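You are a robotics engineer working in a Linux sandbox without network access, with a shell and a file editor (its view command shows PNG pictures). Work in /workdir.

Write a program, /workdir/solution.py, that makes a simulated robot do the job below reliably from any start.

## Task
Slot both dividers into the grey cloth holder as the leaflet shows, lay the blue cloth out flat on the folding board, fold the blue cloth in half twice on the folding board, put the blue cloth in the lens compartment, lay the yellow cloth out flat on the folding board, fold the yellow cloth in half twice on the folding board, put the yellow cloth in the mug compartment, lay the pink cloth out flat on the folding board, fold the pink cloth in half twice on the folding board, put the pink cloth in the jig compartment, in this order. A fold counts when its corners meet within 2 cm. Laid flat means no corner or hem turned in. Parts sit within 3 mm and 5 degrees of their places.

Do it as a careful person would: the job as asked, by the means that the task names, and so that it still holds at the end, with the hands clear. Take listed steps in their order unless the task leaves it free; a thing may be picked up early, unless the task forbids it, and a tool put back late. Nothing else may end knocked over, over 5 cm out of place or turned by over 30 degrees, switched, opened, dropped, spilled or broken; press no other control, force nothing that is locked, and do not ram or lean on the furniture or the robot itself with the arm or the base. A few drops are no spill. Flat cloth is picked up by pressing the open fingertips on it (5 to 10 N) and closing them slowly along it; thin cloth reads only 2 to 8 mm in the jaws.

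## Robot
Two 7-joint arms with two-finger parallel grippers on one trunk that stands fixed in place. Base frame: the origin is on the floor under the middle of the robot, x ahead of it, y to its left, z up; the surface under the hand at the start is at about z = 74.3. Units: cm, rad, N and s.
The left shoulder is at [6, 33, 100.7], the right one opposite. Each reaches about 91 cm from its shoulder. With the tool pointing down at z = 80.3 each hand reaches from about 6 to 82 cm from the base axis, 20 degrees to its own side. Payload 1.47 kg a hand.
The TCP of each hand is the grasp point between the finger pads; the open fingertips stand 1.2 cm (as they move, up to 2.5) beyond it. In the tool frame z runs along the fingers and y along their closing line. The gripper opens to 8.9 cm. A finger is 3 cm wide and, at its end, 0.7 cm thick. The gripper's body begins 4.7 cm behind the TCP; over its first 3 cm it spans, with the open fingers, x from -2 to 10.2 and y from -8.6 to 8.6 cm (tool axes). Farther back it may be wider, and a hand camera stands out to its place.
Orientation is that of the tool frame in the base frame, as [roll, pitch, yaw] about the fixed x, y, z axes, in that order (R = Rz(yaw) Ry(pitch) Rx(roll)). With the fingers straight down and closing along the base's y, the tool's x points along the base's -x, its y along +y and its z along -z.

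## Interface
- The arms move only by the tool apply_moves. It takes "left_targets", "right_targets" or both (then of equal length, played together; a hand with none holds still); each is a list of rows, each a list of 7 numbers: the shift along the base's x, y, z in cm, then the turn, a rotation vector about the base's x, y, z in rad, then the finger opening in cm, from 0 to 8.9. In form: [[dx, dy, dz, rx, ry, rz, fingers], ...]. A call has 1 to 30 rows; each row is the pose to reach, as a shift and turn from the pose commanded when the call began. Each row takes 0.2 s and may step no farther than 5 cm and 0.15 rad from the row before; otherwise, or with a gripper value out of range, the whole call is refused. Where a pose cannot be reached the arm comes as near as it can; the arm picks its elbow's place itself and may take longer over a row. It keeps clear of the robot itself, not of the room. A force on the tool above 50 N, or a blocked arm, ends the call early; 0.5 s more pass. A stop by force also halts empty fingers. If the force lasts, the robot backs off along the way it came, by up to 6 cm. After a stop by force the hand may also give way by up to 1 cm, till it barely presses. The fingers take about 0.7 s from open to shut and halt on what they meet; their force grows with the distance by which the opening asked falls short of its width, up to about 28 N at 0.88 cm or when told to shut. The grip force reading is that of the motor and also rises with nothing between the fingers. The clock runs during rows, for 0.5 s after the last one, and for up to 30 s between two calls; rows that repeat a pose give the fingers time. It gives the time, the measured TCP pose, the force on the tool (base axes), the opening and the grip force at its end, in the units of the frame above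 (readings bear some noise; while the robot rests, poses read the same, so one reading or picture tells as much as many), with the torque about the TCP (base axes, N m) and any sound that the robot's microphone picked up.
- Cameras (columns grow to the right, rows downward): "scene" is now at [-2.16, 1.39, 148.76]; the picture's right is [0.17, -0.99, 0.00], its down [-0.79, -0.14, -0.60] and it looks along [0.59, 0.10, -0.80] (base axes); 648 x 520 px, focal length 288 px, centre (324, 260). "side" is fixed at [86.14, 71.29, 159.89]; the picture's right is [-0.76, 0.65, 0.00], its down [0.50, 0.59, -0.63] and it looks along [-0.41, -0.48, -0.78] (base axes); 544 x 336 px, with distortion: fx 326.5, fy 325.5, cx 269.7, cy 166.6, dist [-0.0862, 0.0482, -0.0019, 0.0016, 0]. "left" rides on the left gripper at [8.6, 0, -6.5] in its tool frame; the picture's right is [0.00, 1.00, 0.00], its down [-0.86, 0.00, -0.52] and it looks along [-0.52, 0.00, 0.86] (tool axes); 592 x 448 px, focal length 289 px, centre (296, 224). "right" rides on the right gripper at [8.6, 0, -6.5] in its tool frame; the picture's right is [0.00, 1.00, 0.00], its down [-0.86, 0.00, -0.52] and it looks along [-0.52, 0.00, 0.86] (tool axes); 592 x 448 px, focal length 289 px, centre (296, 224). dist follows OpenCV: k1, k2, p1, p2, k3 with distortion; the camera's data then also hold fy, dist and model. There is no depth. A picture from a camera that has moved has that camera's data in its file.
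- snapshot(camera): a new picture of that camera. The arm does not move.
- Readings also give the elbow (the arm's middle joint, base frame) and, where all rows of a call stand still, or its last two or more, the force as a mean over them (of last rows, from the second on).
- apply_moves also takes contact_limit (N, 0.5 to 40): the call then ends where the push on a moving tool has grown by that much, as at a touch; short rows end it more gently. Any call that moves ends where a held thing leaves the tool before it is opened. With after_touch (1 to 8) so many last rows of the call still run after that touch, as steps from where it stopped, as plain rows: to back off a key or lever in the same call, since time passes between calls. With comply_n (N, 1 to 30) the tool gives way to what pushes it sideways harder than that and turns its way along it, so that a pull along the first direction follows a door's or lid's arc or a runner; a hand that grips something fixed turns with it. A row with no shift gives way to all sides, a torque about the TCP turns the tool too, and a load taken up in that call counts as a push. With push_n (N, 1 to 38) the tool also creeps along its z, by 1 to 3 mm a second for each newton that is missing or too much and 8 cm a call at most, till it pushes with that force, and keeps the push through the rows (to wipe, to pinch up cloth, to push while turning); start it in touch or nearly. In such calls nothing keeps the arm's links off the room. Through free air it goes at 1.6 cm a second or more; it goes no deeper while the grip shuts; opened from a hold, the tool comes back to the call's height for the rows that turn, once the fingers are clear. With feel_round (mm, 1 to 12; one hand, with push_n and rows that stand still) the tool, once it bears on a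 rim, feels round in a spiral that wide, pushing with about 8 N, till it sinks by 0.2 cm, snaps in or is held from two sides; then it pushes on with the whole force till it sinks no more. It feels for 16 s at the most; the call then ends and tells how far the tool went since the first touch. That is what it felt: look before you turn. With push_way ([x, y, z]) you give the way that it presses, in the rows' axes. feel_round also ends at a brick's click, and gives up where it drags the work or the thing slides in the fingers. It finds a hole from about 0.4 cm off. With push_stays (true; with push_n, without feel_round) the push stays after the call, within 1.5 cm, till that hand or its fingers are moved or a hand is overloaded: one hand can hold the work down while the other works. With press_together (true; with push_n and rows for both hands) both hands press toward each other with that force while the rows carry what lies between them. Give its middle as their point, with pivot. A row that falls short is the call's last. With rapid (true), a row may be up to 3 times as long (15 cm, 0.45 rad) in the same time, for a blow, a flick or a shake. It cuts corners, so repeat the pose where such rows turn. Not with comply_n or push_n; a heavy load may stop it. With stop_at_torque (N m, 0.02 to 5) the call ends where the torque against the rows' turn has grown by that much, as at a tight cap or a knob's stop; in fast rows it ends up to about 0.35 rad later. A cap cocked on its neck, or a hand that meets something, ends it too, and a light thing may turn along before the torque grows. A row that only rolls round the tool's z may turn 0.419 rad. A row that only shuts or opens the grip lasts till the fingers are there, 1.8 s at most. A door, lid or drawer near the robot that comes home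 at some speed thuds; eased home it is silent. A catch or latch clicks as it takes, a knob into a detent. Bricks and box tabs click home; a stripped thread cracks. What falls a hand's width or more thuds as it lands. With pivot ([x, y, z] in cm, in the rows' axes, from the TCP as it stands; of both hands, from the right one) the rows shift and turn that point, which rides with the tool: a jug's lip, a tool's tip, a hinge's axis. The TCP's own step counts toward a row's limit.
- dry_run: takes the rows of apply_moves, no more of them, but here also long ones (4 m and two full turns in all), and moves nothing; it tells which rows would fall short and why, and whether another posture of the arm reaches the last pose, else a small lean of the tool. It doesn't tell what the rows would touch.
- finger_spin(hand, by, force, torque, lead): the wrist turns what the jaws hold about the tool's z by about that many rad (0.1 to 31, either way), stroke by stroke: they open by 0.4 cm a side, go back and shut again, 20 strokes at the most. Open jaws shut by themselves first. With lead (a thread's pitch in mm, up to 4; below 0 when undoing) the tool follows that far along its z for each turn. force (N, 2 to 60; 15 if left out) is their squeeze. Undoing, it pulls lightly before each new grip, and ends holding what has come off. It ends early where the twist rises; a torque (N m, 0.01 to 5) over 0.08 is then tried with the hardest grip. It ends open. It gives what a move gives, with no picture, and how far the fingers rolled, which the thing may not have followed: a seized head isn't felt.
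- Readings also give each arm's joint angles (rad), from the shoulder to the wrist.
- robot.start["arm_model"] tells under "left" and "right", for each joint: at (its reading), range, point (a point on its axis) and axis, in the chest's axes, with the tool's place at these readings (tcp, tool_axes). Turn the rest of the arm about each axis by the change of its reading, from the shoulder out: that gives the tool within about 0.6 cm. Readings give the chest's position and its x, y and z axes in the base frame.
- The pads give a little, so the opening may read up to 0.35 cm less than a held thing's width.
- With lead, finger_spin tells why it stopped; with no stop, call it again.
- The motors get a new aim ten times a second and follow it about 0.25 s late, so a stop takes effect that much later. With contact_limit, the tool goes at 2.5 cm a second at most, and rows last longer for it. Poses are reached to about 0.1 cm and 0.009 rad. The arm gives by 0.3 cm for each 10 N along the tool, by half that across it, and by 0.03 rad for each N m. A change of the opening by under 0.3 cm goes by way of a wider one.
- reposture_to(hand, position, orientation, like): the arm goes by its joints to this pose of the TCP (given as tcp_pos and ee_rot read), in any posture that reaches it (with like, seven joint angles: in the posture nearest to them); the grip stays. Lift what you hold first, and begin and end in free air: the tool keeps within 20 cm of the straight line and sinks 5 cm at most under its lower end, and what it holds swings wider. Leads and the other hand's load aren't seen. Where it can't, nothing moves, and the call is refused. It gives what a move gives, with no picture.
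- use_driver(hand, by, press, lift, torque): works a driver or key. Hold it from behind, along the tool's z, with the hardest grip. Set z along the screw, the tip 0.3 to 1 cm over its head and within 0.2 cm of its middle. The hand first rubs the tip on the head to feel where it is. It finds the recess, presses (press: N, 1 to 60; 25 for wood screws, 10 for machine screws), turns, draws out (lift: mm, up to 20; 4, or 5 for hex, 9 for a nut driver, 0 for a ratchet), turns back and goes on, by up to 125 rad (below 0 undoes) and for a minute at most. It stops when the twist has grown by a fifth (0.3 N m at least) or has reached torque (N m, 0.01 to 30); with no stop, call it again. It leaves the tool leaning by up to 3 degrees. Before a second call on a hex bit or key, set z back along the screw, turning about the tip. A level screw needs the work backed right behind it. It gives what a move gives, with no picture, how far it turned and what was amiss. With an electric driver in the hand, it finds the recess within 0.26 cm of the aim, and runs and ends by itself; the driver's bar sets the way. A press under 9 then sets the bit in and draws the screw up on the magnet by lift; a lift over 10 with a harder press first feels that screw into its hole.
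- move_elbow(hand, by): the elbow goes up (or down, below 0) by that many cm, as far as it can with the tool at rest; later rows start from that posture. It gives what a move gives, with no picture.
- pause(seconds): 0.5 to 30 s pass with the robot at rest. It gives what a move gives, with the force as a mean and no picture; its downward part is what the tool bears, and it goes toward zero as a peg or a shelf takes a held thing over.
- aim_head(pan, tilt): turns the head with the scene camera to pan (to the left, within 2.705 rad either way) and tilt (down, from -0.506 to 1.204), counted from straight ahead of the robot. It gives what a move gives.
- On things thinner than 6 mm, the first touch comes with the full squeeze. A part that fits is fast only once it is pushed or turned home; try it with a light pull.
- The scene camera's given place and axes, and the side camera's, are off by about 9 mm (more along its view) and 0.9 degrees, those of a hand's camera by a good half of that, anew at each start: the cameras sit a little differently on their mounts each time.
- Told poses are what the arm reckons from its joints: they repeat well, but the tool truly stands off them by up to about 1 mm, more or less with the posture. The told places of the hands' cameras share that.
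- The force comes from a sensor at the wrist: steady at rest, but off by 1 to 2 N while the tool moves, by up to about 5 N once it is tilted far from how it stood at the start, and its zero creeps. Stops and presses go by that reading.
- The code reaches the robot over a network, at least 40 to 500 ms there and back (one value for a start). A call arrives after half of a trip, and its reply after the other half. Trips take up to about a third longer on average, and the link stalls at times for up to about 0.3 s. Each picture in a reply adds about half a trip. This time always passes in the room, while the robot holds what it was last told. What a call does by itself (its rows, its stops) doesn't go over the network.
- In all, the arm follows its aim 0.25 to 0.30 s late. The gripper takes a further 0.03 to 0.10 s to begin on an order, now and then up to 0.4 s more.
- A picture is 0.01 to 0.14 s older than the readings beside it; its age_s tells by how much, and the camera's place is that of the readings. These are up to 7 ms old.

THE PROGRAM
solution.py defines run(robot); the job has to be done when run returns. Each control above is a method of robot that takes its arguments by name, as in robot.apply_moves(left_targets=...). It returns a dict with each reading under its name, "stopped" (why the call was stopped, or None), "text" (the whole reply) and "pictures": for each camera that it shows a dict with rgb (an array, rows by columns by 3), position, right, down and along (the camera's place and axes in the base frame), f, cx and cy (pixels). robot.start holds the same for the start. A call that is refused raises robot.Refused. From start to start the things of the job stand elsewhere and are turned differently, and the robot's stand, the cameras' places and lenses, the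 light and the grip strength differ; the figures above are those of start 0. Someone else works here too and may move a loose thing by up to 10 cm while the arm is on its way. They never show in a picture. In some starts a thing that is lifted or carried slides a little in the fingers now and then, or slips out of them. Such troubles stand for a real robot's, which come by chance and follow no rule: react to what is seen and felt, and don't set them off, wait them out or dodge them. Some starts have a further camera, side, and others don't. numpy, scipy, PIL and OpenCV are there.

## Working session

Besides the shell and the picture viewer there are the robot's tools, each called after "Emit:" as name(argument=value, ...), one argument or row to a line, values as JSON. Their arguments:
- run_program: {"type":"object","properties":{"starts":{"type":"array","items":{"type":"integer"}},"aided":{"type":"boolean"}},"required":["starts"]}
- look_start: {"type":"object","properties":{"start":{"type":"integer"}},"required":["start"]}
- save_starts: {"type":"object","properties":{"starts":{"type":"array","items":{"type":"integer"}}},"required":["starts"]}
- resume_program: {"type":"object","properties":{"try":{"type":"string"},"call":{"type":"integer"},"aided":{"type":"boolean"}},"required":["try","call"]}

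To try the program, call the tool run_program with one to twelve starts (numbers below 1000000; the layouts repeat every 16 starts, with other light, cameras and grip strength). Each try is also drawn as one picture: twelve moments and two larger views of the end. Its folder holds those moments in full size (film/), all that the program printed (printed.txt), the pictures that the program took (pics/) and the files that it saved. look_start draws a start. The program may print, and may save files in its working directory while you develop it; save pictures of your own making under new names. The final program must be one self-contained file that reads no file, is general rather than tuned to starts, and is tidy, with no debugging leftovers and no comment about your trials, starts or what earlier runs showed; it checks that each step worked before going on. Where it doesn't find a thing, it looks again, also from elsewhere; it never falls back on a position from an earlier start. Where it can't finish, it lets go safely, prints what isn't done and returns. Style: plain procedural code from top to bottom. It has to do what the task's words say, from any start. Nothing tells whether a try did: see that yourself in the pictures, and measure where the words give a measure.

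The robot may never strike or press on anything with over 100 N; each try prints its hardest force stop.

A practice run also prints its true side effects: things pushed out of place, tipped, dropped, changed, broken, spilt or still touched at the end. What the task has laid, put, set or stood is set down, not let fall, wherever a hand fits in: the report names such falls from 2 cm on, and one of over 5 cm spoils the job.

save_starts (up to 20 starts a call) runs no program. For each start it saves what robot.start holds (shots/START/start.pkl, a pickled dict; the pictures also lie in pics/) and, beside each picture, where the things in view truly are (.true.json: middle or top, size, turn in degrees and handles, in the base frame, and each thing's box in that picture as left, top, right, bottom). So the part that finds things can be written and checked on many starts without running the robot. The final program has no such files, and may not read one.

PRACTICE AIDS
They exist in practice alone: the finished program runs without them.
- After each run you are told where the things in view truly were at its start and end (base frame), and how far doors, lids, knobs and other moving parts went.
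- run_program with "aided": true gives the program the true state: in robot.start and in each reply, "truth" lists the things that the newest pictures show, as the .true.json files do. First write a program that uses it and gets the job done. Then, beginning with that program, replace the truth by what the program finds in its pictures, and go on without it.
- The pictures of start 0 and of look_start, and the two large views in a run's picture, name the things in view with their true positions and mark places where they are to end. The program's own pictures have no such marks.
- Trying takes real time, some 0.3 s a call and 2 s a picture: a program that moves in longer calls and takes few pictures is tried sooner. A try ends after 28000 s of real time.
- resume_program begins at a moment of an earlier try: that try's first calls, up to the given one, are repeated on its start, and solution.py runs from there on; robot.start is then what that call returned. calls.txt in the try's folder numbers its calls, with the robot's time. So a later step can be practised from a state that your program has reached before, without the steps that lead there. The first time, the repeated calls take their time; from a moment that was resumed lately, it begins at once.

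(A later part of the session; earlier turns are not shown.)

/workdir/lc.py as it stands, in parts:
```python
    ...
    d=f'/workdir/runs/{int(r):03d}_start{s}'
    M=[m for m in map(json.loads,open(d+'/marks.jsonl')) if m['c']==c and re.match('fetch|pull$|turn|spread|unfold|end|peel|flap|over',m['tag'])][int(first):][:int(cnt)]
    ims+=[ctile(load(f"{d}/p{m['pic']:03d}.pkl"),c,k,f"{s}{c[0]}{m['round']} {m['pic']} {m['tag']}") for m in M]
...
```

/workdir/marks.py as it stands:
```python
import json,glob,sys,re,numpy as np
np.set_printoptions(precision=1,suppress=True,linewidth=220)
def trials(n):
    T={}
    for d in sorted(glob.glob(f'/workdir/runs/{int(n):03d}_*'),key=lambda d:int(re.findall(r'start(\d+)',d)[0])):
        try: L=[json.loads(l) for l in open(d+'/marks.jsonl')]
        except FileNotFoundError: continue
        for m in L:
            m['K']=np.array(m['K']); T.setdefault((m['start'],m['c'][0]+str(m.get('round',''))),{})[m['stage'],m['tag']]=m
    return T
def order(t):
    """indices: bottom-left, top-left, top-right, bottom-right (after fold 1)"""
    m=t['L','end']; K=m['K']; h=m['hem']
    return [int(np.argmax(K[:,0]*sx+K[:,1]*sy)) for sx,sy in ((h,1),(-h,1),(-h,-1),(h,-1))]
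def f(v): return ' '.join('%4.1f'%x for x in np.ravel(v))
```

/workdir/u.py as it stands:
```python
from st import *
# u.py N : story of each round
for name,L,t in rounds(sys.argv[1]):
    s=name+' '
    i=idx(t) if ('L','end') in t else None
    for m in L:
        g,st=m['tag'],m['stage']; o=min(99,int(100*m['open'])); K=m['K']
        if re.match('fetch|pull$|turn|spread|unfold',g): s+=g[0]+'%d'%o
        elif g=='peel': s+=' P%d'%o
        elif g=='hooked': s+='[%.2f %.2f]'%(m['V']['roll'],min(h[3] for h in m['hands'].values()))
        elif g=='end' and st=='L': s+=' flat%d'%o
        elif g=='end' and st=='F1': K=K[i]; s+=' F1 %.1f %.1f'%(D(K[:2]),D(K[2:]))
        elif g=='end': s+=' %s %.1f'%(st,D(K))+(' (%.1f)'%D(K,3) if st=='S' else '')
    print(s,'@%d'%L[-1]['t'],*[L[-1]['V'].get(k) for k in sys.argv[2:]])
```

Emit:
run_program(
  starts=[192,193,194,196,197,198,199,200,204,205,206,207],
  aided=true,
)

```text
start 192: the program ran to its end; ended at 1528 s after 722 calls; force stops 0; side effects: none; picture: runs/052_start192/film.png
truly, at the start (base frame, cm): green divider middle [69.0, 13.5, 76.6], turned -90.0 degrees; orange divider middle [73.0, 13.5, 76.6], turned -90.0 degrees; blue cloth middle [42.8, 45.5, 75.4], its own corners [[48.0, 37.5, 75.8], [54.5, 53.0, 74.2], [35.3, 55.5, 74.1], [33.3, 38.0, 74.4]], 47% lying open; folding board top [50.0, 13.5, 74.3], turned 90.0 degrees; lens compartment top [43.9, -14.9, 74.4], turned 90.0 degrees; yellow cloth middle [54.8, 43.5, 75.5], its own corners [[49.5, 34.4, 74.1], [58.7, 34.6, 74.1], [60.0, 50.8, 74.1], [49.6, 49.1, 74.1]], 31% lying open; mug compartment top [43.9, -32.1, 74.4], turned 90.0 degrees; pink cloth middle [71.2, 47.3, 75.2], its own corners [[81.6, 38.4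, 74.7], [78.9, 58.6, 74.1], [64.5, 56.0, 74.1], [61.1, 38.2, 74.1]], 51% lying open; jig compartment top [61.1, -14.9, 74.4], turned 90.0 degrees
truly, at the end (base frame, cm): green divider middle [69.0, 13.5, 76.6], turned -90.0 degrees; orange divider middle [73.0, 13.5, 76.6], turned -90.0 degrees; blue cloth middle [44.9, -15.4, 75.2], its own corners [[50.1, -9.2, 75.8], [51.1, -9.5, 74.5], [51.0, -9.4, 74.7], [50.9, -9.6, 74.9]], 25% lying open; folding board top [50.0, 13.5, 74.3], turned 90.0 degrees; lens compartment top [43.9, -14.9, 74.4], turned 90.0 degrees; yellow cloth middle [52.4, 13.3, 74.5], its own corners [[40.0, 25.8, 74.4], [40.3, 1.8, 74.9], [64.6, 1.6, 74.4], [64.7, 26.5, 74.4]], 96% lying open; mug compartment top [43.9, -32.1, 74.4], turned 90.0 degrees; pink cloth middle [71.2, 47.1, 75.2], its own corners [[81.9, 38.3, 74.6], [78.9, 58.6, 74.1], [64.5, 56.0, 74.1], [62.4, 35.7, 74.2]], 54% lying open; jig compartment top [61.1, -14.9, 74.4], turned 90.0 degrees; leaflet middle [88.6, 15.2, 87.3], turned -96.0 degrees
Stopped, as time. Not done: lay out, fold and stow the yellow cloth; lay out, fold and stow the pink cloth

start 193: the program ran to its end; ended at 1529 s after 699 calls; force stops 0; side effects: none; picture: runs/052_start193/film.png
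truly, at the start (base frame, cm): green divider middle [69.0, -1.5, 76.6], turned -90.0 degrees; orange divider middle [77.2, 0.7, 76.2], turned -89.0 degrees; blue cloth middle [42.3, 26.6, 75.4], its own corners [[49.4, 18.3, 74.1], [53.6, 33.0, 77.0], [33.2, 36.2, 74.1], [31.7, 15.2, 74.2]], 53% lying open; folding board top [50.0, -1.5, 74.3], turned 90.0 degrees; lens compartment top [43.9, -29.9, 74.4], turned 90.0 degrees; yellow cloth middle [54.8, 28.6, 75.5], its own corners [[49.1, 19.6, 74.1], [58.7, 19.6, 74.1], [60.0, 35.8, 74.1], [49.7, 34.2, 74.1]], 31% lying open; mug compartment top [43.9, -47.1, 74.4], turned 90.0 degrees; pink cloth middle [73.4, 33.4, 74.1], its own corners [[85.0, 18.2, 74.1], [88.5, 44.0, 74.2], [62.5, 47.7, 74.1], [59.8, 22.5, 76.7]], 100% lying open; jig compartment top [61.1, -29.9, 74.4], turned 90.0 degrees
truly, at the end (base frame, cm): green divider middle [69.0, -1.5, 76.6], turned -90.0 degrees; orange divider middle [77.2, 0.7, 76.2], turned -89.0 degrees; blue cloth middle [44.1, -9.6, 74.7], its own corners [[28.1, -2.9, 74.3], [50.3, 1.3, 74.4], [59.1, -15.9, 74.4], [41.4, -19.5, 74.1]], 80% lying open; folding board top [50.0, -1.5, 74.3], turned 90.0 degrees; lens compartment top [43.9, -29.9, 74.4], turned 90.0 degrees; yellow cloth middle [55.3, 28.4, 75.5], its own corners [[54.6, 18.7, 74.5], [59.5, 19.4, 74.1], [60.0, 35.8, 74.1], [49.5, 34.1, 74.1]], 29% lying open; mug compartment top [43.9, -47.1, 74.4], turned 90.0 degrees; pink cloth middle [73.4, 33.4, 74.1], its own corners [[85.0, 18.2, 74.1], [88.5, 44.0, 74.2], [62.5, 47.7, 74.1], [60.0, 22.6, 76.9]], 100% lying open; jig compartment top [61.1, -29.9, 74.4], turned 90.0 degrees; leaflet middle [90.1, -2.8, 87.3], turned -87.0 degrees
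Stopped, as time. Not done: lay out, fold and stow the blue cloth; lay out, fold and stow the yellow cloth; lay out, fold and stow the pink cloth

start 194: the program ran to its end; ended at 1508 s after 673 calls; force stops 1, the hardest at 51 N; side effects: none; picture: runs/052_start194/film.png
truly, at the start (base frame, cm): green divider middle [59.0, -21.5, 76.6], turned -90.0 degrees; orange divider middle [63.0, -21.5, 76.6], turned -90.0 degrees; blue cloth middle [33.3, 11.3, 75.5], its own corners [[40.1, 2.5, 77.0], [45.5, 19.4, 74.2], [25.6, 20.7, 74.1], [27.1, 0.8, 74.3]], 44% lying open; folding board top [40.0, -21.5, 74.3], turned 90.0 degrees; lens compartment top [33.9, -49.9, 74.4], turned 90.0 degrees; yellow cloth middle [44.8, 8.5, 75.5], its own corners [[39.1, -0.5, 74.1], [48.6, -0.4, 74.1], [50.0, 15.8, 74.1], [39.6, 14.1, 74.1]], 31% lying open; mug compartment top [33.9, -67.1, 74.4], turned 90.0 degrees; pink cloth middle [63.1, 11.5, 74.2], its own corners [[75.2, -3.1, 74.1], [77.8, 22.6, 74.2], [51.7, 25.6, 74.1], [49.7, 0.0, 76.1]], 100% lying open; jig compartment top [51.1, -49.9, 74.4], turned 90.0 degrees; leaflet middle [75.1, -25.8, 87.3], turned -92.0 degrees
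truly, at the end (base frame, cm): green divider middle [59.0, -21.5, 76.6], turned -90.0 degrees; orange divider middle [63.0, -21.5, 76.6], turned -90.0 degrees; blue cloth middle [34.2, -50.4, 75.1], its own corners [[39.4, -44.8, 74.8], [40.6, -45.0, 74.5], [39.6, -44.0, 75.2], [40.1, -45.5, 74.7]], 27% lying open; folding board top [40.0, -21.5, 74.3], turned 90.0 degrees; lens compartment top [33.9, -49.9, 74.4], turned 90.0 degrees; yellow cloth middle [41.0, -22.3, 74.5], its own corners [[28.1, -8.3, 74.4], [29.3, -32.3, 75.7], [53.3, -35.5, 74.5], [52.8, -11.4, 74.4]], 91% lying open; mug compartment top [33.9, -67.1, 74.4], turned 90.0 degrees; pink cloth middle [63.1, 11.5, 74.1], its own corners [[75.2, -3.1, 74.1], [77.8, 22.6, 74.2], [51.7, 25.6, 74.1], [49.3, -0.3, 74.4]], 100% lying open; jig compartment top [51.1, -49.9, 74.4], turned 90.0 degrees; leaflet middle [75.1, -25.8, 87.3], turned -92.0 degrees
Stopped, as time. Not done: lay out, fold and stow the yellow cloth; lay out, fold and stow the pink cloth

start 196: the program ran to its end; ended at 1513 s after 648 calls; force stops 0; side effects: none; picture: runs/052_start196/film.png
truly, at the start (base frame, cm): green divider middle [64.0, -6.5, 76.6], turned -90.0 degrees; orange divider middle [67.9, -6.8, 76.6], turned -90.0 degrees; blue cloth middle [35.3, 20.9, 75.2], its own corners [[38.3, 11.7, 74.1], [44.9, 29.6, 76.2], [28.0, 30.6, 74.1], [25.9, 11.8, 74.3]], 50% lying open; folding board top [45.0, -6.5, 74.3], turned 90.0 degrees; lens compartment top [38.9, -34.9, 74.4], turned 90.0 degrees; yellow cloth middle [49.8, 23.5, 75.5], its own corners [[44.6, 14.4, 74.1], [53.7, 14.6, 74.1], [55.0, 30.8, 74.1], [44.6, 29.2, 74.1]], 31% lying open; mug compartment top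 [38.9, -52.1, 74.4], turned 90.0 degrees; pink cloth middle [69.0, 25.9, 74.1], its own corners [[83.0, 12.9, 74.1], [82.2, 38.8, 74.2], [55.9, 38.3, 74.1], [56.7, 12.6, 74.2]], 100% lying open; jig compartment top [56.1, -34.9, 74.4], turned 90.0 degrees; leaflet middle [82.6, -12.2, 87.3], turned -94.0 degrees
truly, at the end (base frame, cm): green divider middle [64.0, -6.5, 76.6], turned -90.0 degrees; orange divider middle [67.9, -6.8, 76.6], turned -90.0 degrees; blue cloth middle [39.5, -34.8, 75.1], its own corners [[44.7, -28.5, 74.7], [45.9, -29.4, 74.6], [45.0, -28.7, 75.1], [45.1, -28.3, 74.5]], 26% lying open; folding board top [45.0, -6.5, 74.3], turned 90.0 degrees; lens compartment top [38.9, -34.9, 74.4], turned 90.0 degrees; yellow cloth middle [39.0, -52.5, 75.0], its own corners [[33.4, -46.0, 75.0], [32.4, -47.5, 74.9], [32.1, -46.6, 74.6], [32.4, -47.1, 74.5]], 27% lying open; mug compartment top [38.9, -52.1, 74.4], turned 90.0 degrees; pink cloth middle [30.4, -2.9, 74.7], its own corners [[23.8, -8.1, 74.5], [25.2, -9.4, 74.5], [24.2, -9.6, 74.2], [25.1, -9.6, 73.4]], 28% lying open; jig compartment top [56.1, -34.9, 74.4], turned 90.0 degrees
Stopped, as time. Not done: lay out, fold and stow the pink cloth

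start 197: the program ran to its end; ended at 1530 s after 635 calls; force stops 0; side effects: none; picture: runs/052_start197/film.png
truly, at the start (base frame, cm): green divider middle [64.0, 3.5, 76.6], turned -90.0 degrees; orange divider middle [68.0, 3.5, 76.6], turned -90.0 degrees; blue cloth middle [35.7, 30.4, 75.4], its own corners [[42.7, 25.4, 74.1], [43.9, 39.6, 76.7], [27.9, 39.2, 74.1], [29.2, 20.8, 74.1]], 44% lying open; folding board top [45.0, 3.5, 74.3], turned 90.0 degrees; lens compartment top [38.9, -24.9, 74.4], turned 90.0 degrees; yellow cloth middle [49.8, 33.5, 75.5], its own corners [[44.1, 24.6, 74.1], [53.7, 24.6, 74.1], [55.0, 40.8, 74.1], [44.6, 39.2, 74.1]], 31% lying open; mug compartment top [38.9, -42.1, 74.4], turned 90.0 degrees; pink cloth middle [65.0, 32.4, 75.5], its own corners [[60.4, 24.3, 74.1], [67.0, 21.6, 74.2], [68.9, 42.8, 74.3], [59.6, 39.9, 74.1]], 32% lying open; jig compartment top [56.1, -24.9, 74.4], turned 90.0 degrees; leaflet middle [82.9, -2.6, 87.3], turned -90.0 degrees
truly, at the end (base frame, cm): green divider middle [64.0, 3.5, 76.6], turned -90.0 degrees; orange divider middle [68.0, 3.5, 76.6], turned -90.0 degrees; blue cloth middle [41.9, 5.5, 74.6], its own corners [[30.0, -9.2, 74.4], [54.5, -6.0, 74.4], [53.5, 19.5, 74.4], [29.4, 15.4, 76.0]], 94% lying open; folding board top [45.0, 3.5, 74.3], turned 90.0 degrees; lens compartment top [38.9, -24.9, 74.4], turned 90.0 degrees; yellow cloth middle [49.8, 33.4, 75.4], its own corners [[45.6, 23.4, 74.1], [54.2, 24.5, 74.1], [55.0, 40.9, 74.1], [44.5, 39.1, 74.1]], 33% lying open; mug compartment top [38.9, -42.1, 74.4], turned 90.0 degrees; pink cloth middle [65.0, 32.4, 75.5], its own corners [[60.4, 24.3, 74.1], [67.0, 21.6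, 74.2], [68.9, 42.8, 74.3], [59.6, 39.9, 74.1]], 32% lying open; jig compartment top [56.1, -24.9, 74.4], turned 90.0 degrees; leaflet middle [82.9, -2.6, 87.3], turned -90.0 degrees
Stopped, as time. Not done: lay out, fold and stow the blue cloth; lay out, fold and stow the yellow cloth; lay out, fold and stow the pink cloth

start 198: the program ran to its end; ended at 1528 s after 612 calls; force stops 0; side effects: none; picture: runs/052_start198/film.png
truly, at the start (base frame, cm): green divider middle [69.0, 3.5, 76.6], turned -90.0 degrees; orange divider middle [73.0, 3.5, 76.6], turned -90.0 degrees; blue cloth middle [42.0, 37.3, 75.3], its own corners [[48.7, 29.5, 74.1], [53.2, 46.7, 74.4], [34.3, 47.0, 76.3], [33.0, 29.3, 74.4]], 50% lying open; folding board top [50.0, 3.5, 74.3], turned 90.0 degrees; lens compartment top [43.9, -24.9, 74.4], turned 90.0 degrees; yellow cloth middle [54.8, 33.5, 75.5], its own corners [[49.1, 24.5, 74.1], [58.7, 24.6, 74.1], [60.0, 40.8, 74.1], [49.6, 39.2, 74.1]], 31% lying open; mug compartment top [43.9, -42.1, 74.4], turned 90.0 degrees; pink cloth middle [73.8, 37.6, 75.2], its own corners [[82.4, 28.5, 74.1], [82.2, 48.0, 74.1], [66.2, 46.8, 74.1], [63.6, 29.1, 74.1]], 50% lying open; jig compartment top [61.1, -24.9, 74.4], turned 90.0 degrees
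truly, at the end (base frame, cm): green divider middle [69.0, 3.5, 76.6], turned -90.0 degrees; orange divider middle [73.0, 3.5, 76.6], turned -90.0 degrees; blue cloth middle [43.3, -25.4, 74.9], its own corners [[38.6, -18.6, 75.2], [37.5, -20.2, 75.1], [37.3, -18.9, 74.8], [37.2, -18.6, 74.5]], 28% lying open; folding board top [50.0, 3.5, 74.3], turned 90.0 degrees; lens compartment top [43.9, -24.9, 74.4], turned 90.0 degrees; yellow cloth middle [44.0, 2.3, 74.5], its own corners [[55.3, 15.7, 74.4], [58.3, -8.9, 74.4], [33.7, -10.2, 74.2], [35.3, 12.0, 76.6]], 91% lying open; mug compartment top [43.9, -42.1, 74.4], turned 90.0 degrees; pink cloth middle [73.9, 37.4, 75.2], its own corners [[82.6, 28.5, 74.1], [82.2, 48.0, 74.1], [66.0, 46.9, 74.1], [64.9, 26.8, 74.2]], 52% lying open; jig compartment top [61.1, -24.9, 74.4], turned 90.0 degrees; leaflet middle [89.3, 7.5, 87.3], turned -89.0 degrees
Stopped, as time. Not done: lay out, fold and stow the yellow cloth; lay out, fold and stow the pink cloth

start 199: the program ran to its end; ended at 1515 s after 646 calls; force stops 0; side effects: none; picture: runs/052_start199/film.png
truly, at the start (base frame, cm): green divider middle [64.0, -1.5, 76.6], turned -90.0 degrees; orange divider middle [68.0, -1.5, 76.6], turned -90.0 degrees; blue cloth middle [37.6, 30.0, 75.6], its own corners [[44.1, 23.2, 76.3], [49.0, 38.5, 75.2], [30.2, 40.3, 75.3], [28.9, 19.4, 74.8]], 44% lying open; folding board top [45.0, -1.5, 74.3], turned 90.0 degrees; lens compartment top [38.9, -29.9, 74.4], turned 90.0 degrees; yellow cloth middle [49.8, 28.5, 75.5], its own corners [[44.1, 19.5, 74.1], [53.7, 19.6, 74.1], [55.0, 35.8, 74.1], [44.6, 34.2, 74.1]], 31% lying open; mug compartment top [38.9, -47.1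, 74.4], turned 90.0 degrees; pink cloth middle [67.1, 31.9, 75.2], its own corners [[75.2, 23.7, 74.6], [74.8, 41.8, 74.1], [57.6, 40.5, 74.1], [57.9, 22.5, 74.1]], 47% lying open; jig compartment top [56.1, -29.9, 74.4], turned 90.0 degrees; leaflet middle [81.4, 4.9, 87.3], turned -89.0 degrees
truly, at the end (base frame, cm): green divider middle [64.0, -1.5, 76.6], turned -90.0 degrees; orange divider middle [68.0, -1.5, 76.6], turned -90.0 degrees; blue cloth middle [38.3, -30.5, 74.9], its own corners [[32.3, -24.4, 75.5], [33.5, -24.2, 76.0], [32.7, -23.2, 74.8], [33.0, -24.5, 75.1]], 29% lying open; folding board top [45.0, -1.5, 74.3], turned 90.0 degrees; lens compartment top [38.9, -29.9, 74.4], turned 90.0 degrees; yellow cloth middle [44.3, 6.0, 75.0], its own corners [[50.9, -0.1, 74.6], [50.4, 0.5, 74.4], [50.3, 0.3, 75.1], [50.1, -0.1, 74.7]], 27% lying open; mug compartment top [38.9, -47.1, 74.4], turned 90.0 degrees; pink cloth middle [67.1, 31.7, 75.2], its own corners [[75.2, 23.7, 74.6], [74.8, 41.8, 74.1], [57.4, 40.6, 74.1], [60.3, 20.0, 74.1]], 49% lying open; jig compartment top [56.1, -29.9, 74.4], turned 90.0 degrees; leaflet middle [81.4, 4.9, 87.3], turned -89.0 degrees
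Stopped, as time. Not done: lay out, fold and stow the yellow cloth; lay out, fold and stow the pink cloth

start 200: the program ran to its end; ended at 1509 s after 658 calls; force stops 1, the hardest at 50 N; side effects: none; picture: runs/052_start200/film.png
truly, at the start (base frame, cm): green divider middle [64.0, 3.5, 76.6], turned -90.0 degrees; orange divider middle [68.0, 3.5, 76.6], turned -90.0 degrees; blue cloth middle [39.4, 35.0, 75.8], its own corners [[47.2, 26.9, 74.3], [49.6, 44.0, 75.1], [32.3, 44.8, 76.7], [32.8, 24.0, 74.2]], 47% lying open; folding board top [45.0, 3.5, 74.3], turned 90.0 degrees; lens compartment top [38.9, -24.9, 74.4], turned 90.0 degrees; yellow cloth middle [49.8, 33.5, 75.5], its own corners [[44.5, 24.3, 74.1], [53.7, 24.6, 74.1], [55.0, 40.8, 74.1], [44.6, 39.2, 74.1]], 31% lying open; mug compartment top [38.9, -42.1, 74.4], turned 90.0 degrees; pink cloth middle [65.4, 33.6, 75.3], its own corners [[74.3, 23.5, 74.1], [73.8, 44.3, 74.1], [57.9, 42.8, 74.1], [55.9, 25.4, 74.1]], 50% lying open; jig compartment top [56.1, -24.9, 74.4], turned 90.0 degrees
truly, at the end (base frame, cm): green divider middle [64.0, 3.5, 76.6], turned -90.0 degrees; orange divider middle [68.0, 3.5, 76.6], turned -90.0 degrees; blue cloth middle [44.1, 4.1, 74.5], its own corners [[31.9, -8.0, 74.9], [30.9, 16.3, 74.6], [55.5, 15.6, 74.4], [56.7, -8.3, 75.1]], 90% lying open; folding board top [45.0, 3.5, 74.3], turned 90.0 degrees; lens compartment top [38.9, -24.9, 74.4], turned 90.0 degrees; yellow cloth middle [50.2, 32.2, 75.3], its own corners [[51.8, 22.5, 74.1], [55.8, 24.3, 74.1], [55.0, 40.9, 74.1], [42.9, 35.3, 74.2]], 33% lying open; mug compartment top [38.9, -42.1, 74.4], turned 90.0 degrees; pink cloth middle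 [65.4, 33.6, 75.3], its own corners [[74.3, 23.5, 74.1], [73.8, 44.3, 74.1], [57.9, 42.8, 74.1], [56.5, 24.8, 74.1]], 50% lying open; jig compartment top [56.1, -24.9, 74.4], turned 90.0 degrees; leaflet middle [81.6, -9.6, 87.3], turned -92.0 degrees
Stopped, as time. Not done: lay out, fold and stow the blue cloth; lay out, fold and stow the yellow cloth; lay out, fold and stow the pink cloth

start 204: the program ran to its end; ended at 1536 s after 621 calls; force stops 0; side effects: none; picture: runs/052_start204/film.png
truly, at the start (base frame, cm): green divider middle [69.1, 13.6, 76.6], turned -90.0 degrees; orange divider middle [73.0, 13.5, 76.6], turned -90.0 degrees; blue cloth middle [40.8, 45.5, 75.2], its own corners [[48.9, 37.6, 74.1], [50.7, 55.1, 74.1], [32.7, 55.0, 74.1], [31.6, 35.3, 74.1]], 50% lying open; folding board top [50.0, 13.5, 74.3], turned 90.0 degrees; lens compartment top [43.9, -14.9, 74.4], turned 90.0 degrees; yellow cloth middle [54.8, 43.5, 75.5], its own corners [[49.0, 34.5, 74.1], [58.7, 34.6, 74.1], [60.0, 50.8, 74.1], [49.6, 49.2, 74.1]], 31% lying open; mug compartment top [43.9, -32.1, 74.4], turned 90.0 degrees; pink cloth middle [72.2, 46.7, 74.2], its own corners [[87.1, 35.0, 74.1], [84.1, 60.8, 74.2], [58.0, 57.6, 74.6], [60.9, 32.7, 74.2]], 100% lying open; jig compartment top [61.1, -14.9, 74.4], turned 90.0 degrees
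truly, at the end (base frame, cm): green divider middle [69.1, 13.6, 76.6], turned -90.0 degrees; orange divider middle [73.0, 13.5, 76.6], turned -90.0 degrees; blue cloth middle [43.4, -15.7, 75.0], its own corners [[37.2, -9.9, 74.8], [37.2, -10.2, 74.5], [37.5, -9.1, 75.0], [39.4, -9.8, 75.0]], 28% lying open; folding board top [50.0, 13.5, 74.3], turned 90.0 degrees; lens compartment top [43.9, -14.9, 74.4], turned 90.0 degrees; yellow cloth middle [49.1, 14.7, 74.7], its own corners [[57.3, -1.7, 74.9], [56.6, 20.3, 74.7], [47.7, 24.0, 74.4], [41.9, 10.9, 74.4]], 70% lying open; mug compartment top [43.9, -32.1, 74.4], turned 90.0 degrees; pink cloth middle [72.2, 46.6, 74.1], its own corners [[87.1, 35.0, 74.1], [84.1, 60.8, 74.2], [58.0, 57.7, 74.1], [61.6, 32.0, 74.1]], 100% lying open; jig compartment top [61.1, -14.9, 74.4], turned 90.0 degrees; leaflet middle [87.5, 12.4, 87.3], turned -86.0 degrees
Stopped, as time. Not done: lay out, fold and stow the yellow cloth; lay out, fold and stow the pink cloth

start 205: the program ran to its end; ended at 1531 s after 662 calls; force stops 0; side effects: none; picture: runs/052_start205/film.png
truly, at the start (base frame, cm): green divider middle [59.0, -31.5, 76.6], turned -90.0 degrees; orange divider middle [63.0, -31.5, 76.6], turned -90.0 degrees; blue cloth middle [34.0, 3.1, 75.6], its own corners [[41.7, -4.7, 76.8], [45.8, 12.1, 74.1], [25.0, 10.7, 75.1], [26.9, -10.1, 74.3]], 52% lying open; folding board top [40.0, -31.5, 74.3], turned 90.0 degrees; lens compartment top [33.9, -59.9, 74.4], turned 90.0 degrees; yellow cloth middle [44.8, -1.5, 75.5], its own corners [[39.0, -10.4, 74.1], [48.7, -10.4, 74.1], [50.0, 5.8, 74.1], [39.6, 4.2, 74.1]], 31% lying open; mug compartment top [33.9, -77.1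, 74.4], turned 90.0 degrees; pink cloth middle [60.9, 2.4, 75.3], its own corners [[67.2, -5.4, 75.4], [72.3, 10.6, 74.1], [51.2, 9.8, 74.4], [50.9, -7.6, 74.1]], 48% lying open; jig compartment top [51.1, -59.9, 74.4], turned 90.0 degrees
truly, at the end (base frame, cm): green divider middle [59.0, -31.5, 76.6], turned -90.0 degrees; orange divider middle [63.0, -31.5, 76.6], turned -90.0 degrees; blue cloth middle [40.9, -32.8, 74.6], its own corners [[27.8, -21.6, 74.4], [28.8, -46.4, 74.9], [47.9, -43.4, 74.4], [52.7, -19.2, 74.9]], 86% lying open; folding board top [40.0, -31.5, 74.3], turned 90.0 degrees; lens compartment top [33.9, -59.9, 74.4], turned 90.0 degrees; yellow cloth middle [45.2, -2.0, 75.5], its own corners [[45.2, -11.6, 74.4], [50.9, -11.8, 74.1], [50.0, 5.9, 74.1], [38.5, 2.7, 74.1]], 32% lying open; mug compartment top [33.9, -77.1, 74.4], turned 90.0 degrees; pink cloth middle [60.9, 2.4, 75.3], its own corners [[67.2, -5.4, 75.4], [72.3, 10.6, 74.1], [51.2, 9.8, 74.4], [51.0, -7.6, 74.1]], 48% lying open; jig compartment top [51.1, -59.9, 74.4], turned 90.0 degrees; leaflet middle [79.0, -22.8, 87.3], turned -83.0 degrees
Stopped, as time. Not done: lay out, fold and stow the blue cloth; lay out, fold and stow the yellow cloth; lay out, fold and stow the pink cloth

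start 206: the program crashed; ended at 68 s after 35 calls; force stops 0; side effects: none; picture: runs/052_start206/film.png
truly, at the start (base frame, cm): green divider middle [69.0, 8.5, 76.6], turned -90.0 degrees; orange divider middle [73.0, 8.5, 76.6], turned -90.0 degrees; blue cloth middle [44.8, 41.0, 75.8], its own corners [[53.0, 32.8, 74.2], [53.5, 50.0, 76.5], [38.2, 51.1, 74.1], [38.3, 29.9, 74.1]], 46% lying open; folding board top [50.0, 8.5, 74.3], turned 90.0 degrees; lens compartment top [43.9, -19.9, 74.4], turned 90.0 degrees; yellow cloth middle [54.8, 38.5, 75.5], its own corners [[49.7, 29.2, 74.1], [58.7, 29.6, 74.1], [60.0, 45.8, 74.1], [49.6, 44.2, 74.1]], 31% lying open; mug compartment top [43.9, -37.1, 74.4], turned 90.0 degrees; pink cloth middle [73.5, 41.4, 74.1], its own corners [[89.7, 31.4, 74.1], [83.7, 56.6, 74.2], [58.4, 50.8, 75.1], [63.9, 26.1, 74.2]], 100% lying open; jig compartment top [61.1, -19.9, 74.4], turned 90.0 degrees
truly, at the end (base frame, cm): green divider middle [69.0, 8.5, 76.6], turned -90.0 degrees; orange divider middle [73.0, 8.5, 76.6], turned -90.0 degrees; blue cloth middle [44.8, 41.0, 75.8], its own corners [[53.0, 32.8, 74.2], [53.5, 50.0, 76.5], [38.2, 51.1, 74.1], [38.3, 29.9, 74.1]], 46% lying open; folding board top [50.0, 8.5, 74.3], turned 90.0 degrees; lens compartment top [43.9, -19.9, 74.4], turned 90.0 degrees; yellow cloth middle [54.8, 38.5, 75.5], its own corners [[49.7, 29.2, 74.1], [58.7, 29.6, 74.1], [60.0, 45.8, 74.1], [49.6, 44.2, 74.1]], 31% lying open; mug compartment top [43.9, -37.1, 74.4], turned 90.0 degrees; pink cloth middle [73.5, 41.4, 74.1], its own corners [[89.7, 31.4, 74.1], [83.7, 56.6, 74.2], [58.4, 50.8, 75.1], [63.9, 26.1, 74.2]], 100% lying open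; jig compartment top [61.1, -19.9, 74.4], turned 90.0 degrees
Traceback (most recent call last):
  File "solution.py", line 1917, in run
    survey(job)
    ~~~~~~^^^^^
  File "solution.py", line 551, in survey
    job["front"] = front_edge(job, [picture for picture, thing, _ in sightings if thing == "board"])
                   ~~~~~~~~~~^^^^^^^^^^^^^^^^^^^^^^^^^^^^^^^^^^^^^^^^^^^^^^^^^^^^^^^^^^^^^^^^^^^^^^^
  File "solution.py", line 523, in front_edge
    return local[0, np.abs(gaussian_filter1d(jumps, 1)).argmax(), 0] + 0.05
                           ~~~~~~~~~~~~~~~~~^^^^^^^^^^
numpy.exceptions.AxisError: axis -1 is out of bounds for array of dimension 0

start 207: the program ran to its end; ended at 1518 s after 666 calls; force stops 1, the hardest at 50 N; side effects: none; picture: runs/052_start207/film.png
truly, at the start (base frame, cm): green divider middle [74.0, 2.9, 76.6], turned -90.0 degrees; orange divider middle [78.0, 3.5, 76.6], turned -90.0 degrees; blue cloth middle [50.0, 34.2, 76.0], its own corners [[56.5, 25.9, 74.1], [60.2, 42.3, 75.9], [43.1, 44.4, 76.2], [41.4, 22.9, 74.1]], 49% lying open; folding board top [55.0, 3.5, 74.3], turned 90.0 degrees; lens compartment top [48.9, -24.9, 74.4], turned 90.0 degrees; yellow cloth middle [59.8, 33.5, 75.5], its own corners [[54.3, 24.4, 74.1], [63.7, 24.6, 74.1], [65.0, 40.8, 74.1], [54.6, 39.2, 74.1]], 31% lying open; mug compartment top [48.9, -42.1, 74.4], turned 90.0 degrees; pink cloth middle [75.5, 34.7, 75.2], its own corners [[86.0, 25.6, 74.7], [84.2, 45.4, 74.1], [66.3, 43.2, 74.1], [67.4, 24.5, 74.1]], 51% lying open; jig compartment top [66.1, -24.9, 74.4], turned 90.0 degrees
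truly, at the end (base frame, cm): green divider middle [74.0, 2.9, 76.6], turned -90.0 degrees; orange divider middle [78.0, 3.5, 76.6], turned -90.0 degrees; blue cloth middle [48.0, -25.6, 75.0], its own corners [[41.7, -19.9, 74.6], [41.9, -20.3, 75.6], [42.1, -20.2, 75.7], [42.5, -20.6, 74.5]], 27% lying open; folding board top [55.0, 3.5, 74.3], turned 90.0 degrees; lens compartment top [48.9, -24.9, 74.4], turned 90.0 degrees; yellow cloth middle [49.8, 14.3, 74.6], its own corners [[33.9, 10.5, 72.6], [54.2, -2.3, 74.4], [65.9, 19.2, 74.4], [45.4, 24.7, 74.2]], 79% lying open; mug compartment top [48.9, -42.1, 74.4], turned 90.0 degrees; pink cloth middle [75.6, 34.5, 75.2], its own corners [[86.1, 25.6, 74.7], [84.2, 45.4, 74.1], [66.1, 43.1, 74.1], [68.8, 23.0, 74.1]], 52% lying open; jig compartment top [66.1, -24.9, 74.4], turned 90.0 degrees; leaflet middle [93.3, 3.5, 87.3], turned -81.0 degrees
Stopped, as time. Not done: lay out, fold and stow the yellow cloth; lay out, fold and stow the pink cloth
```

```bash
cd /workdir; cp -r src src_052; sed -i "s/fetch|pull\$|turn|spread|unfold/fetch|pull\$|turn|spread|unfold|wipe/" u.py st.py lc.py; python3 u.py 52 share over wipe; grep -h "!!" runs/052*/log.txt | cut -c1-330 | head -20
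```

```text
192b0 f47t83s85 flat99 F1 0.9 0.6 F2 0.9 S 1.0 (1.7) @558 0.58 -0.4 2.0
192y0 f33 P60[0.02 0.25]s31s36t40s40s40t98 flat98 @1165 0.64 -0.4 3.5
192y1 s93t95 @1519 0.58 -0.65 2.0
193b0 f53t90s94 flat99 F1 1.0 1.0 P51[0.04 0.26] @554 0.64 -0.4 3.5
193b1 t96 flat96 F1 0.6 1.3 F2 2.6 S 2.6 (2.8)u28 P24[0.14 0.36] P21[0.14 0.33][0.14 0.82][0.14 0.26] @1127 0.58 -0.65 2.0
193b2 p23t31s32s43 @1519 0.64 -0.65 3.5
194b0 f44s75 flat99 F1 0.8 0.4 F2 1.4 S 1.6 (1.7) @438 0.58 -0.65 2.0
194y0 f32s56s48t68s71s90t92s92t90s91s91t91s91s91t91s91s91 @1495 0.64 -0.65 3.5
196b0 f50t99 flat98 F1 0.4 0.7 F2 1.4 S 1.5 (1.5) @433 0.58 -0.4 3.5
196y0 f31t91s96 flat99 F1 0.3 0.9 F2 1.2 S 1.8 (1.8) @1032 0.64 -0.4 2.0
196p0 f99t88s89 flat99 F1 0.6 1.0 F2 1.8 @1490 0.58 -0.65 3.5
197b0 f44s95 flat97 F1 1.2 0.2 F2 2.5 P28[0.14 0.32] P52[0.04 0.56][0.14 0.63][0.14 0.24] @704 0.64 -0.4 2.0
197b1 s73 flat97 F1 0.4 1.1 F2 2.5 S 1.8 (2.2)u26 P25[0.14 0.24] P32[0.14 0.84][0.14 0.59][0.14 0.21] @1374 0.58 -0.65 3.5
197b2 t82 @1519 0.64 -0.65 2.0
198b0 f50t87s86 flat99 F1 0.1 1.3 F2 1.7 S 1.9 (1.9) @694 0.58 -0.65 3.5
198y0 f32t88s96 flat99 F1 1.1 1.2 F2 1.8 P26[0.14 0.68][0.14 0.76][0.14 0.32] P51[0.04 0.32][0.14 0.24] @1420 0.64 -0.65 2.0
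198y1  @1516 0.58 -0.4 2.0
199b0 f44t89s88 flat99 F1 1.5 1.1 F2 2.2 P28[0.14 0.36] P51[0.10 0.24] @599 0.64 -0.65 2.0
199b1 s67 flat99 F1 0.8 0.6 F2 1.3 S 1.3 (1.8) @999 0.58 -0.4 2.0
199y0 f32t81s88 flat98 F1 0.6 1.3 @1505 0.58 -0.4 2.0
200b0 f47s94 flat99 F1 0.1 0.9 F2 2.1 P27[0.10 0.61][0.14 0.55] P43[0.07 0.21] @610 0.58 -0.4 2.0
200b1 s88t86s86t88s86s85 @1498 0.64 -0.4 3.5
204b0 f50t96s95 flat99 F1 0.7 0.5 F2 2.0 S 2.2 (2.3) @498 0.58 -0.4 3.5
204y0 f32f27f28f27f28t27s35s51t69f28t49s59s64t65t63 @1524 0.64 -0.4 2.0
205b0 f52t79s86s88t83s84t82s87s83t85s86s88 @1520 0.64 -0.4 2.0
207b0 f49t90s90t91t93s94 flat98 F1 2.0 0.2 P51[0.04 0.65][0.14 0.23] @876 0.64 -0.65 2.0
207b1 s94 flat97 F1 0.5 0.7 F2 1.0 S 1.1 (1.3) @1336 0.58 -0.4 2.0
207y0 f33s77 @1507 0.58 -0.4 2.0
  #219 [clear_cloth>rise] t=450.1 | l [41.09, 8.04, 75.37, 1.57, 0.0, -0.01] F=[0.3, 1.3, 0.6] o=8.53 g=0.0 !! stopped in row 4 (left hand): the held thing left the tool; the commanded pose is now the measured one
  #245 [clear_cloth>rise] t=508.9 | r [35.83, 5.59, 75.56, 3.14, -0.0, -0.0] F=[-0.5, 0.9, 0.0] o=8.49 g=0.0 !! stopped in row 4 (right hand): the held thing left the tool; the commanded pose is now the measured one
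  #421 [clear_cloth>rise] t=888.0 | l [35.96, -3.03, 76.02, -3.15, -0.0, -0.01] F=[-0.8, -0.3, 0.2] o=8.48 g=0.1 !! stopped in row 4 (left hand): the held thing left the tool; the commanded pose is now the measured one
  #479 [hook>hover] t=1031.4 | r [51.44, 9.09, 85.14, 0.02, 0.01, 0.01] F=[0.6, -0.6, 0.3] o=5.64 g=0.0 !! right hand out of reach, approached as far as the arm can: row 7 (row 7: joint 1 at its end (1 is at the shoulder); short by 1.1 cm and 0.017 rad)
  #496 [clear_cloth>rise] t=1068.8 | r [57.3, -1.67, 76.12, 0.0, 0.0, -0.0] F=[0.3, -0.4, 1.7] o=8.48 g=0.1 !! stopped in row 4 (right hand): the held thing left the tool; the commanded pose is now the measured one
  #260 [lay_out>stroke] t=617.9 | l [25.94, -13.26, 74.32, 0.74, 0.04, -0.05] F=[-0.8, 0.9, 2.2] o=0.0 g=20.6 !! stopped in row 27 (left hand): the force on the tool passed its limit at 51 N (the readings are from after the stop); the commanded pose is now the measured one
  #368 [lay_out>stroke] t=872.7 | r [29.59, -28.0, 74.52, -0.77, 0.01, 0.0] F=[1.3, 1.2, 1.3] o=0.0 g=20.3 !! stopped in row 13 (right hand): the arm was blocked (arm near the robot's body); the commanded pose is now the measured one
  #501 [set_down>hover] t=1177.2 | l [43.43, -11.51, 84.9, -0.74, 0.0, -0.0] F=[0.4, -0.2, -0.3] o=0.0 g=20.1 | r [27.1, -29.9, 84.26, -0.75, -0.01, -0.0] F=[1.1, 0.8, 0.5] o=0.0 g=20.2 !! left hand out of reach, approached as far as the arm can: row 9 (row 9: joint 1 at its end (1 is at the shoulder); short by 1.0 cm and 0.017 
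  #515 [pinch>work_fingers] t=1203.4 | l [45.64, -11.24, 74.56, 0.14, -0.0, -0.0] F=[-1.2, 1.3, 7.3] o=2.71 g=0.9 !! left hand out of reach, approached as far as the arm can: row 5 (row 5: joint 1 at its end (1 is at the shoulder); short by 0.2 cm and 0.0 rad)
  #516 [take_hem>rise] t=1204.7 | l [45.72, -11.09, 77.59, 0.14, -0.0, 0.0] F=[0.1, -0.3, -0.2] o=0.0 g=19.5 !! left hand out of reach, approached as far as the arm can: row 2 (row 2: joint 1 at its end (1 is at the shoulder); short by 1.8 cm and 0.0 rad)
  #519 [pinch>work_fingers] t=1211.5 | l [45.64, -11.38, 74.57, 0.14, -0.0, -0.01] F=[-1.0, 0.1, 6.6] o=2.88 g=0.2 !! left hand out of reach, approached as far as the arm can: row 5 (row 5: joint 1 at its end (1 is at the shoulder); short by 0.1 cm and 0.0 rad)
  #520 [take_hem>rise] t=1212.7 | l [45.82, -11.21, 77.62, 0.14, 0.0, -0.01] F=[0.3, -0.4, 0.2] o=0.0 g=20.0 !! left hand out of reach, approached as far as the arm can: row 2 (row 2: joint 1 at its end (1 is at the shoulder); short by 1.7 cm and 0.0 rad)
  #524 [clear_cloth>rise] t=1218.5 | l [45.96, -11.05, 82.35, 0.15, -0.0, -0.0] F=[0.1, -0.4, -0.2] o=4.51 g=0.1 | r [47.91, -27.65, 85.33, 0.13, 0.0, 0.0] F=[1.0, 1.0, 0.6] o=4.56 g=0.1 !! left hand out of reach, approached as far as the arm can: row 2 (row 2: joint 1 at its end (1 is at the shoulder); short by 3.0 cm and 0.0 r
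  #529 [stroke>set_down] t=1228.9 | l [24.37, -11.2, 77.67, 0.88, -0.0, -0.01] F=[0.2, -0.2, 0.0] o=0.0 g=19.8 | r [42.97, -26.95, 76.81, 0.87, 0.0, -0.0] F=[0.8, 1.0, 0.4] o=0.0 g=19.3 !! left hand out of reach, approached as far as the arm can: row 2 (row 2: joint 1 at its end (1 is at the shoulder); short by 1.0 cm and 0.0 ra
  #535 [set_down>hover] t=1240.1 | r [27.56, -31.66, 84.3, -0.7, -0.01, 0.0] F=[1.3, 0.8, 0.2] o=0.0 g=19.9 | l [44.21, -11.19, 84.36, -0.69, 0.0, 0.01] F=[1.0, -0.9, -0.6] o=0.0 g=20.8 !! left hand out of reach, approached as far as the arm can: row 9 (row 9: joint 1 at its end (1 is at the shoulder); short by 0.5 cm and 0.0 ra
  #545 [swivel>slide] t=1263.2 | l [32.07, -12.37, 74.48, 0.7, 0.0, -0.0] F=[0.5, 1.4, 7.1] o=0.0 g=20.0 | r [47.91, -30.45, 74.43, 0.75, -0.0, -0.0] F=[-0.1, 0.1, 5.0] o=0.0 g=20.6 !! left hand out of reach, approached as far as the arm can: row 27 (row 27: joint 1 at its end (1 is at the shoulder); short by 0.6 cm and 0.052 ra
  #548 [set_down>hover] t=1267.7 | l [36.1, -12.58, 85.12, 0.34, 0.01, -0.0] F=[-0.2, -0.7, 0.0] o=0.0 g=20.6 | r [42.49, -30.37, 84.88, 0.25, 0.0, -0.0] F=[0.9, 0.6, 0.5] o=0.0 g=20.0 !! left hand out of reach, approached as far as the arm can: row 4 (row 4: joint 1 at its end (1 is at the shoulder); short by 1.1 cm and 0.122 r
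  #565 [set_down>hover] t=1303.7 | l [48.67, -9.64, 86.87, -0.75, -0.0, 0.01] F=[0.2, -0.2, -0.2] o=1.03 g=0.0 | r [33.99, -29.44, 87.06, -0.66, 0.03, 0.01] F=[1.1, 0.7, 0.6] o=1.0 g=0.1 !! left hand out of reach, approached as far as the arm can: row 8 (row 8: joint 1 at its end (1 is at the shoulder); short by 0.9 cm and 0.0 r
  #571 [take_hem>hover] t=1314.2 | r [49.85, -32.1, 87.05, 0.07, 0.03, 0.01] F=[1.0, 0.6, 0.4] o=4.6 g=0.0 | l [48.88, -9.65, 87.36, -0.05, -0.0, 0.0] F=[0.1, -0.8, 0.0] o=4.51 g=0.1 !! left hand out of reach, approached as far as the arm can: row 8 (row 8: joint 1 at its end (1 is at the shoulder); short by 1.4 cm and 0.017 rad
  #575 [set_down>hover] t=1322.4 | r [32.89, -30.53, 87.05, -0.66, 0.03, 0.01] F=[1.3, 0.9, 0.7] o=0.96 g=0.0 | l [46.97, -10.33, 87.45, -0.75, -0.0, -0.0] F=[0.0, -0.5, -0.3] o=0.96 g=0.1 !! left hand out of reach, approached as far as the arm can: row 8 (row 8: joint 1 at its end (1 is at the shoulder); short by 1.8 cm and 0.0
```

```bash
cd /workdir && sed -i 's/|turn|spread|unfold/|turn|spread|unfold|wipe/' u.py st.py lc.py; python3 u.py 52 wipe; grep -h "force on the tool passed\|blocked" runs/052*/log.txt | cut -c1-200; cat runs/052_start206/log.txt | cut -c1-200 | head -30
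```

```text
192b0 f47w62w68w69w79w82w83t83s85 flat99 F1 0.9 0.6 F2 0.9 S 1.0 (1.7) @558 2.0
192y0 f33 P60[0.02 0.25]s31s36t40s40s40w96w92t98 flat98 @1165 3.5
192y1 w96s93w99w91w93w91w97w91t95w97w89 @1519 2.0
193b0 f53w92w89w91w91t90w93w91w97s94 flat99 F1 1.0 1.0 P51[0.04 0.26] @554 3.5
193b1 w81w63w64w87w91w92w93t96 flat96 F1 0.6 1.3 F2 2.6 S 2.6 (2.8)u28 P24[0.14 0.36] P21[0.14 0.33][0.14 0.82][0.14 0.26] @1127 2.0
193b2 p23t31s32s43w50w57w65w71w77w77 @1519 3.5
194b0 f44w74s75 flat99 F1 0.8 0.4 F2 1.4 S 1.6 (1.7) @438 2.0
194y0 f32w65s56w52s48w69w71w71t68w71w71s71w98w90s90w97w92w94t92s92w90w90t90w93w91s91w91w91s91w91w91t91s91w91w91s91w91w91t91s91w91w91s91w91 @1495 3.5
196b0 f50w93w92t99 flat98 F1 0.4 0.7 F2 1.4 S 1.5 (1.5) @433 3.5
196y0 f31w59w80w86w90w93t91w95w95s96 flat99 F1 0.3 0.9 F2 1.2 S 1.8 (1.8) @1032 2.0
196p0 f99w88w82w86w85t88s89 flat99 F1 0.6 1.0 F2 1.8 @1490 3.5
197b0 f44w77w89w92w96s95 flat97 F1 1.2 0.2 F2 2.5 P28[0.14 0.32] P52[0.04 0.56][0.14 0.63][0.14 0.24] @704 2.0
197b1 w71w74w75s73 flat97 F1 0.4 1.1 F2 2.5 S 1.8 (2.2)u26 P25[0.14 0.24] P32[0.14 0.84][0.14 0.59][0.14 0.21] @1374 3.5
197b2 w60w74t82w85w90 @1519 2.0
198b0 f50w84w84t87w90w86w88w86s86 flat99 F1 0.1 1.3 F2 1.7 S 1.9 (1.9) @694 3.5
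198y0 f32w67w81w85w87t88w94w93w96s96 flat99 F1 1.1 1.2 F2 1.8 P26[0.14 0.68][0.14 0.76][0.14 0.32] P51[0.04 0.32][0.14 0.24] @1420 2.0
198y1 w77w81w93 @1516 2.0
199b0 f44w87w86w88w88t89s88 flat99 F1 1.5 1.1 F2 2.2 P28[0.14 0.36] P51[0.10 0.24] @599 2.0
199b1 w78w78s67 flat99 F1 0.8 0.6 F2 1.3 S 1.3 (1.8) @999 2.0
199y0 f32w70w68w78t81w86w85w87w78w86s88 flat98 F1 0.6 1.3 @1505 2.0
200b0 f47w97s94 flat99 F1 0.1 0.9 F2 2.1 P27[0.10 0.61][0.14 0.55] P43[0.07 0.21] @610 2.0
200b1 w78w81w71w92w72w88w87s88w97w90w92w89t86s86w88t88w90w87w96w87s86w97w88s85w96 @1498 3.5
204b0 f50w97w96t96s95 flat99 F1 0.7 0.5 F2 2.0 S 2.2 (2.3) @498 3.5
204y0 f32w59f27f28f27f28t27s35s51w60w65w71t69w76f28t49w52w56s59w60w63s64w65t65w68t63w64 @1524 2.0
205b0 f52w76w73w77w78t79w82w82w83w85w89w87s86w92w88s88w87w87t83s84w77w78w83w85t82w85w85w90s87w93w84s83w91t85s86w88w85s88w89 @1520 2.0
207b0 f49w92w86w89w88t90s90w95w84w90w85w94t91w95w93w95w93w96t93s94 flat98 F1 2.0 0.2 P51[0.04 0.65][0.14 0.23] @876 2.0
207b1 w83w75w91w85w89s94 flat97 F1 0.5 0.7 F2 1.0 S 1.1 (1.3) @1336 2.0
207y0 f33w59w66w76s77w77 @1507 2.0
  #260 [lay_out>stroke] t=617.9 | l [25.94, -13.26, 74.32, 0.74, 0.04, -0.05] F=[-0.8, 0.9, 2.2] o=0.0 g=20.6 !! stopped in row 27 (left hand): the force on the tool passed its limit at 51 N (the read
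  #368 [lay_out>stroke] t=872.7 | r [29.59, -28.0, 74.52, -0.77, 0.01, 0.0] F=[1.3, 1.2, 1.3] o=0.0 g=20.3 !! stopped in row 13 (right hand): the arm was blocked (arm near the robot's body); the comma
  #320 [lay_out>stroke] t=724.4 | l [31.55, 9.02, 74.49, 0.93, 0.01, -0.01] F=[-1.3, 0.4, 0.6] o=0.0 g=22.0 !! stopped in row 27 (right hand): the force on the tool passed its limit at 50 N (the readi
  #603 [lay_out>stroke] t=1394.0 | l [45.05, 17.05, 74.6, 0.31, -0.0, -0.01] F=[0.0, -0.5, 1.2] o=0.0 g=16.5 !! stopped in row 25 (right hand): the force on the tool passed its limit at 50 N (the read
  #1 photo p001 scene None
  #2 [survey>park] t=7.1 | l [39.52, 13.48, 104.35, -0.53, -0.0, -0.0] F=[0.1, -0.2, -0.7] o=8.88 g=0.1 | r [39.5, -58.51, 104.32, -0.65, 0.0, 0.0] F=[0.1, -0.3, -0.2] o=8.88 g=0.0
  #3 photo p002 scene None
  #4 [views_round>look_at] t=15.2 | l [43.62, -19.71, 101.38, -2.28, -0.13, -0.21] F=[0.0, 0.1, 0.0] o=8.88 g=0.1
  #5 photo p003 left None
  #6 [views_round>look_at] t=18.9 | l [31.01, -26.96, 101.52, -0.99, 0.12, -0.19] F=[-0.2, -0.2, -0.5] o=8.88 g=0.1
  #7 photo p004 left None
  #8 [views_round>look_at] t=21.5 | l [51.13, -13.77, 101.42, -0.99, 0.12, -0.19] F=[-0.4, -0.3, -0.5] o=8.88 g=0.1
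  #9 photo p005 left None
  #10 [views_round>look_at] t=25.4 | l [39.53, -22.43, 101.39, 0.31, 0.24, 0.04] F=[-0.3, -0.1, -0.2] o=8.88 g=0.1
  #11 photo p006 left None
  #12 [run>survey] t=27.8 | l [42.49, -22.48, 77.26, -0.39, -0.0, -0.0] F=[-0.2, 0.2, -0.2] o=0.0 g=22.6
  #13 [survey>touch_down] t=30.2 | l [42.55, -22.5, 74.37, -0.39, -0.0, -0.0] F=[-0.3, -0.1, 1.0] o=0.0 g=23.1 TOUCH
  #14 [survey>rise] t=31.9 | l [42.47, -22.52, 89.36, -0.39, -0.0, -0.0] F=[-0.3, 0.0, 0.0] o=0.0 g=22.9
  #15 [survey>park] t=34.7 | l [39.51, 13.56, 104.33, -0.53, 0.0, -0.01] F=[-0.5, -0.5, -0.5] o=8.88 g=0.1
  #16 [views_round>look_at] t=37.6 | r [41.17, -20.31, 101.42, -1.02, 0.13, -0.2] F=[-0.1, -0.4, 0.4] o=8.88 g=0.0
  #17 photo p007 right None
  #18 [views_round>look_at] t=41.3 | r [43.39, -34.75, 101.35, 0.28, 0.22, 0.06] F=[0.1, -0.1, 0.0] o=8.88 g=0.2
  #19 photo p008 right None
  #20 [views_round>look_at] t=44.0 | r [36.71, -11.7, 101.47, 0.28, 0.22, 0.06] F=[0.1, -0.3, -0.3] o=8.88 g=0.1
  #21 photo p009 right None
  #22 [views_round>look_at] t=47.7 | r [42.53, -25.02, 101.41, 1.58, -0.0, 0.23] F=[0.1, -0.3, -0.2] o=8.88 g=0.0
  #23 photo p010 right None
  #24 [run>survey] t=50.0 | r [42.49, -22.51, 77.27, 0.88, -0.0, 0.0] F=[0.0, -0.3, -0.3] o=0.0 g=23.1
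  #25 [survey>touch_down] t=52.4 | r [42.57, -22.51, 74.44, 0.88, 0.0, 0.0] F=[-0.3, 0.0, 1.1] o=0.0 g=23.0 TOUCH
  #26 [survey>rise] t=53.9 | r [42.54, -22.57, 89.47, 0.88, 0.01, 0.0] F=[0.3, -0.1, 0.0] o=0.0 g=22.7
  #27 [views_round>look_at] t=58.4 | r [49.31, -26.33, 93.48, -1.22, 0.08, -0.22] F=[0.1, -0.1, 0.0] o=8.88 g=0.1
  #28 photo p011 right None
  #29 [views_round>look_at] t=61.9 | r [48.15, -41.73, 93.46, 0.08, 0.23, 0.02] F=[0.4, -0.4, 0.0] o=8.88 g=0.0
  #30 photo p012 right None
```

```bash
cd /workdir && python3 lc.py 52:194y:12:9,52:200b:15:9,52:192y:12:9,52:205b:11:9,52:207b:6:9 9 5.0
```

```text
45
```

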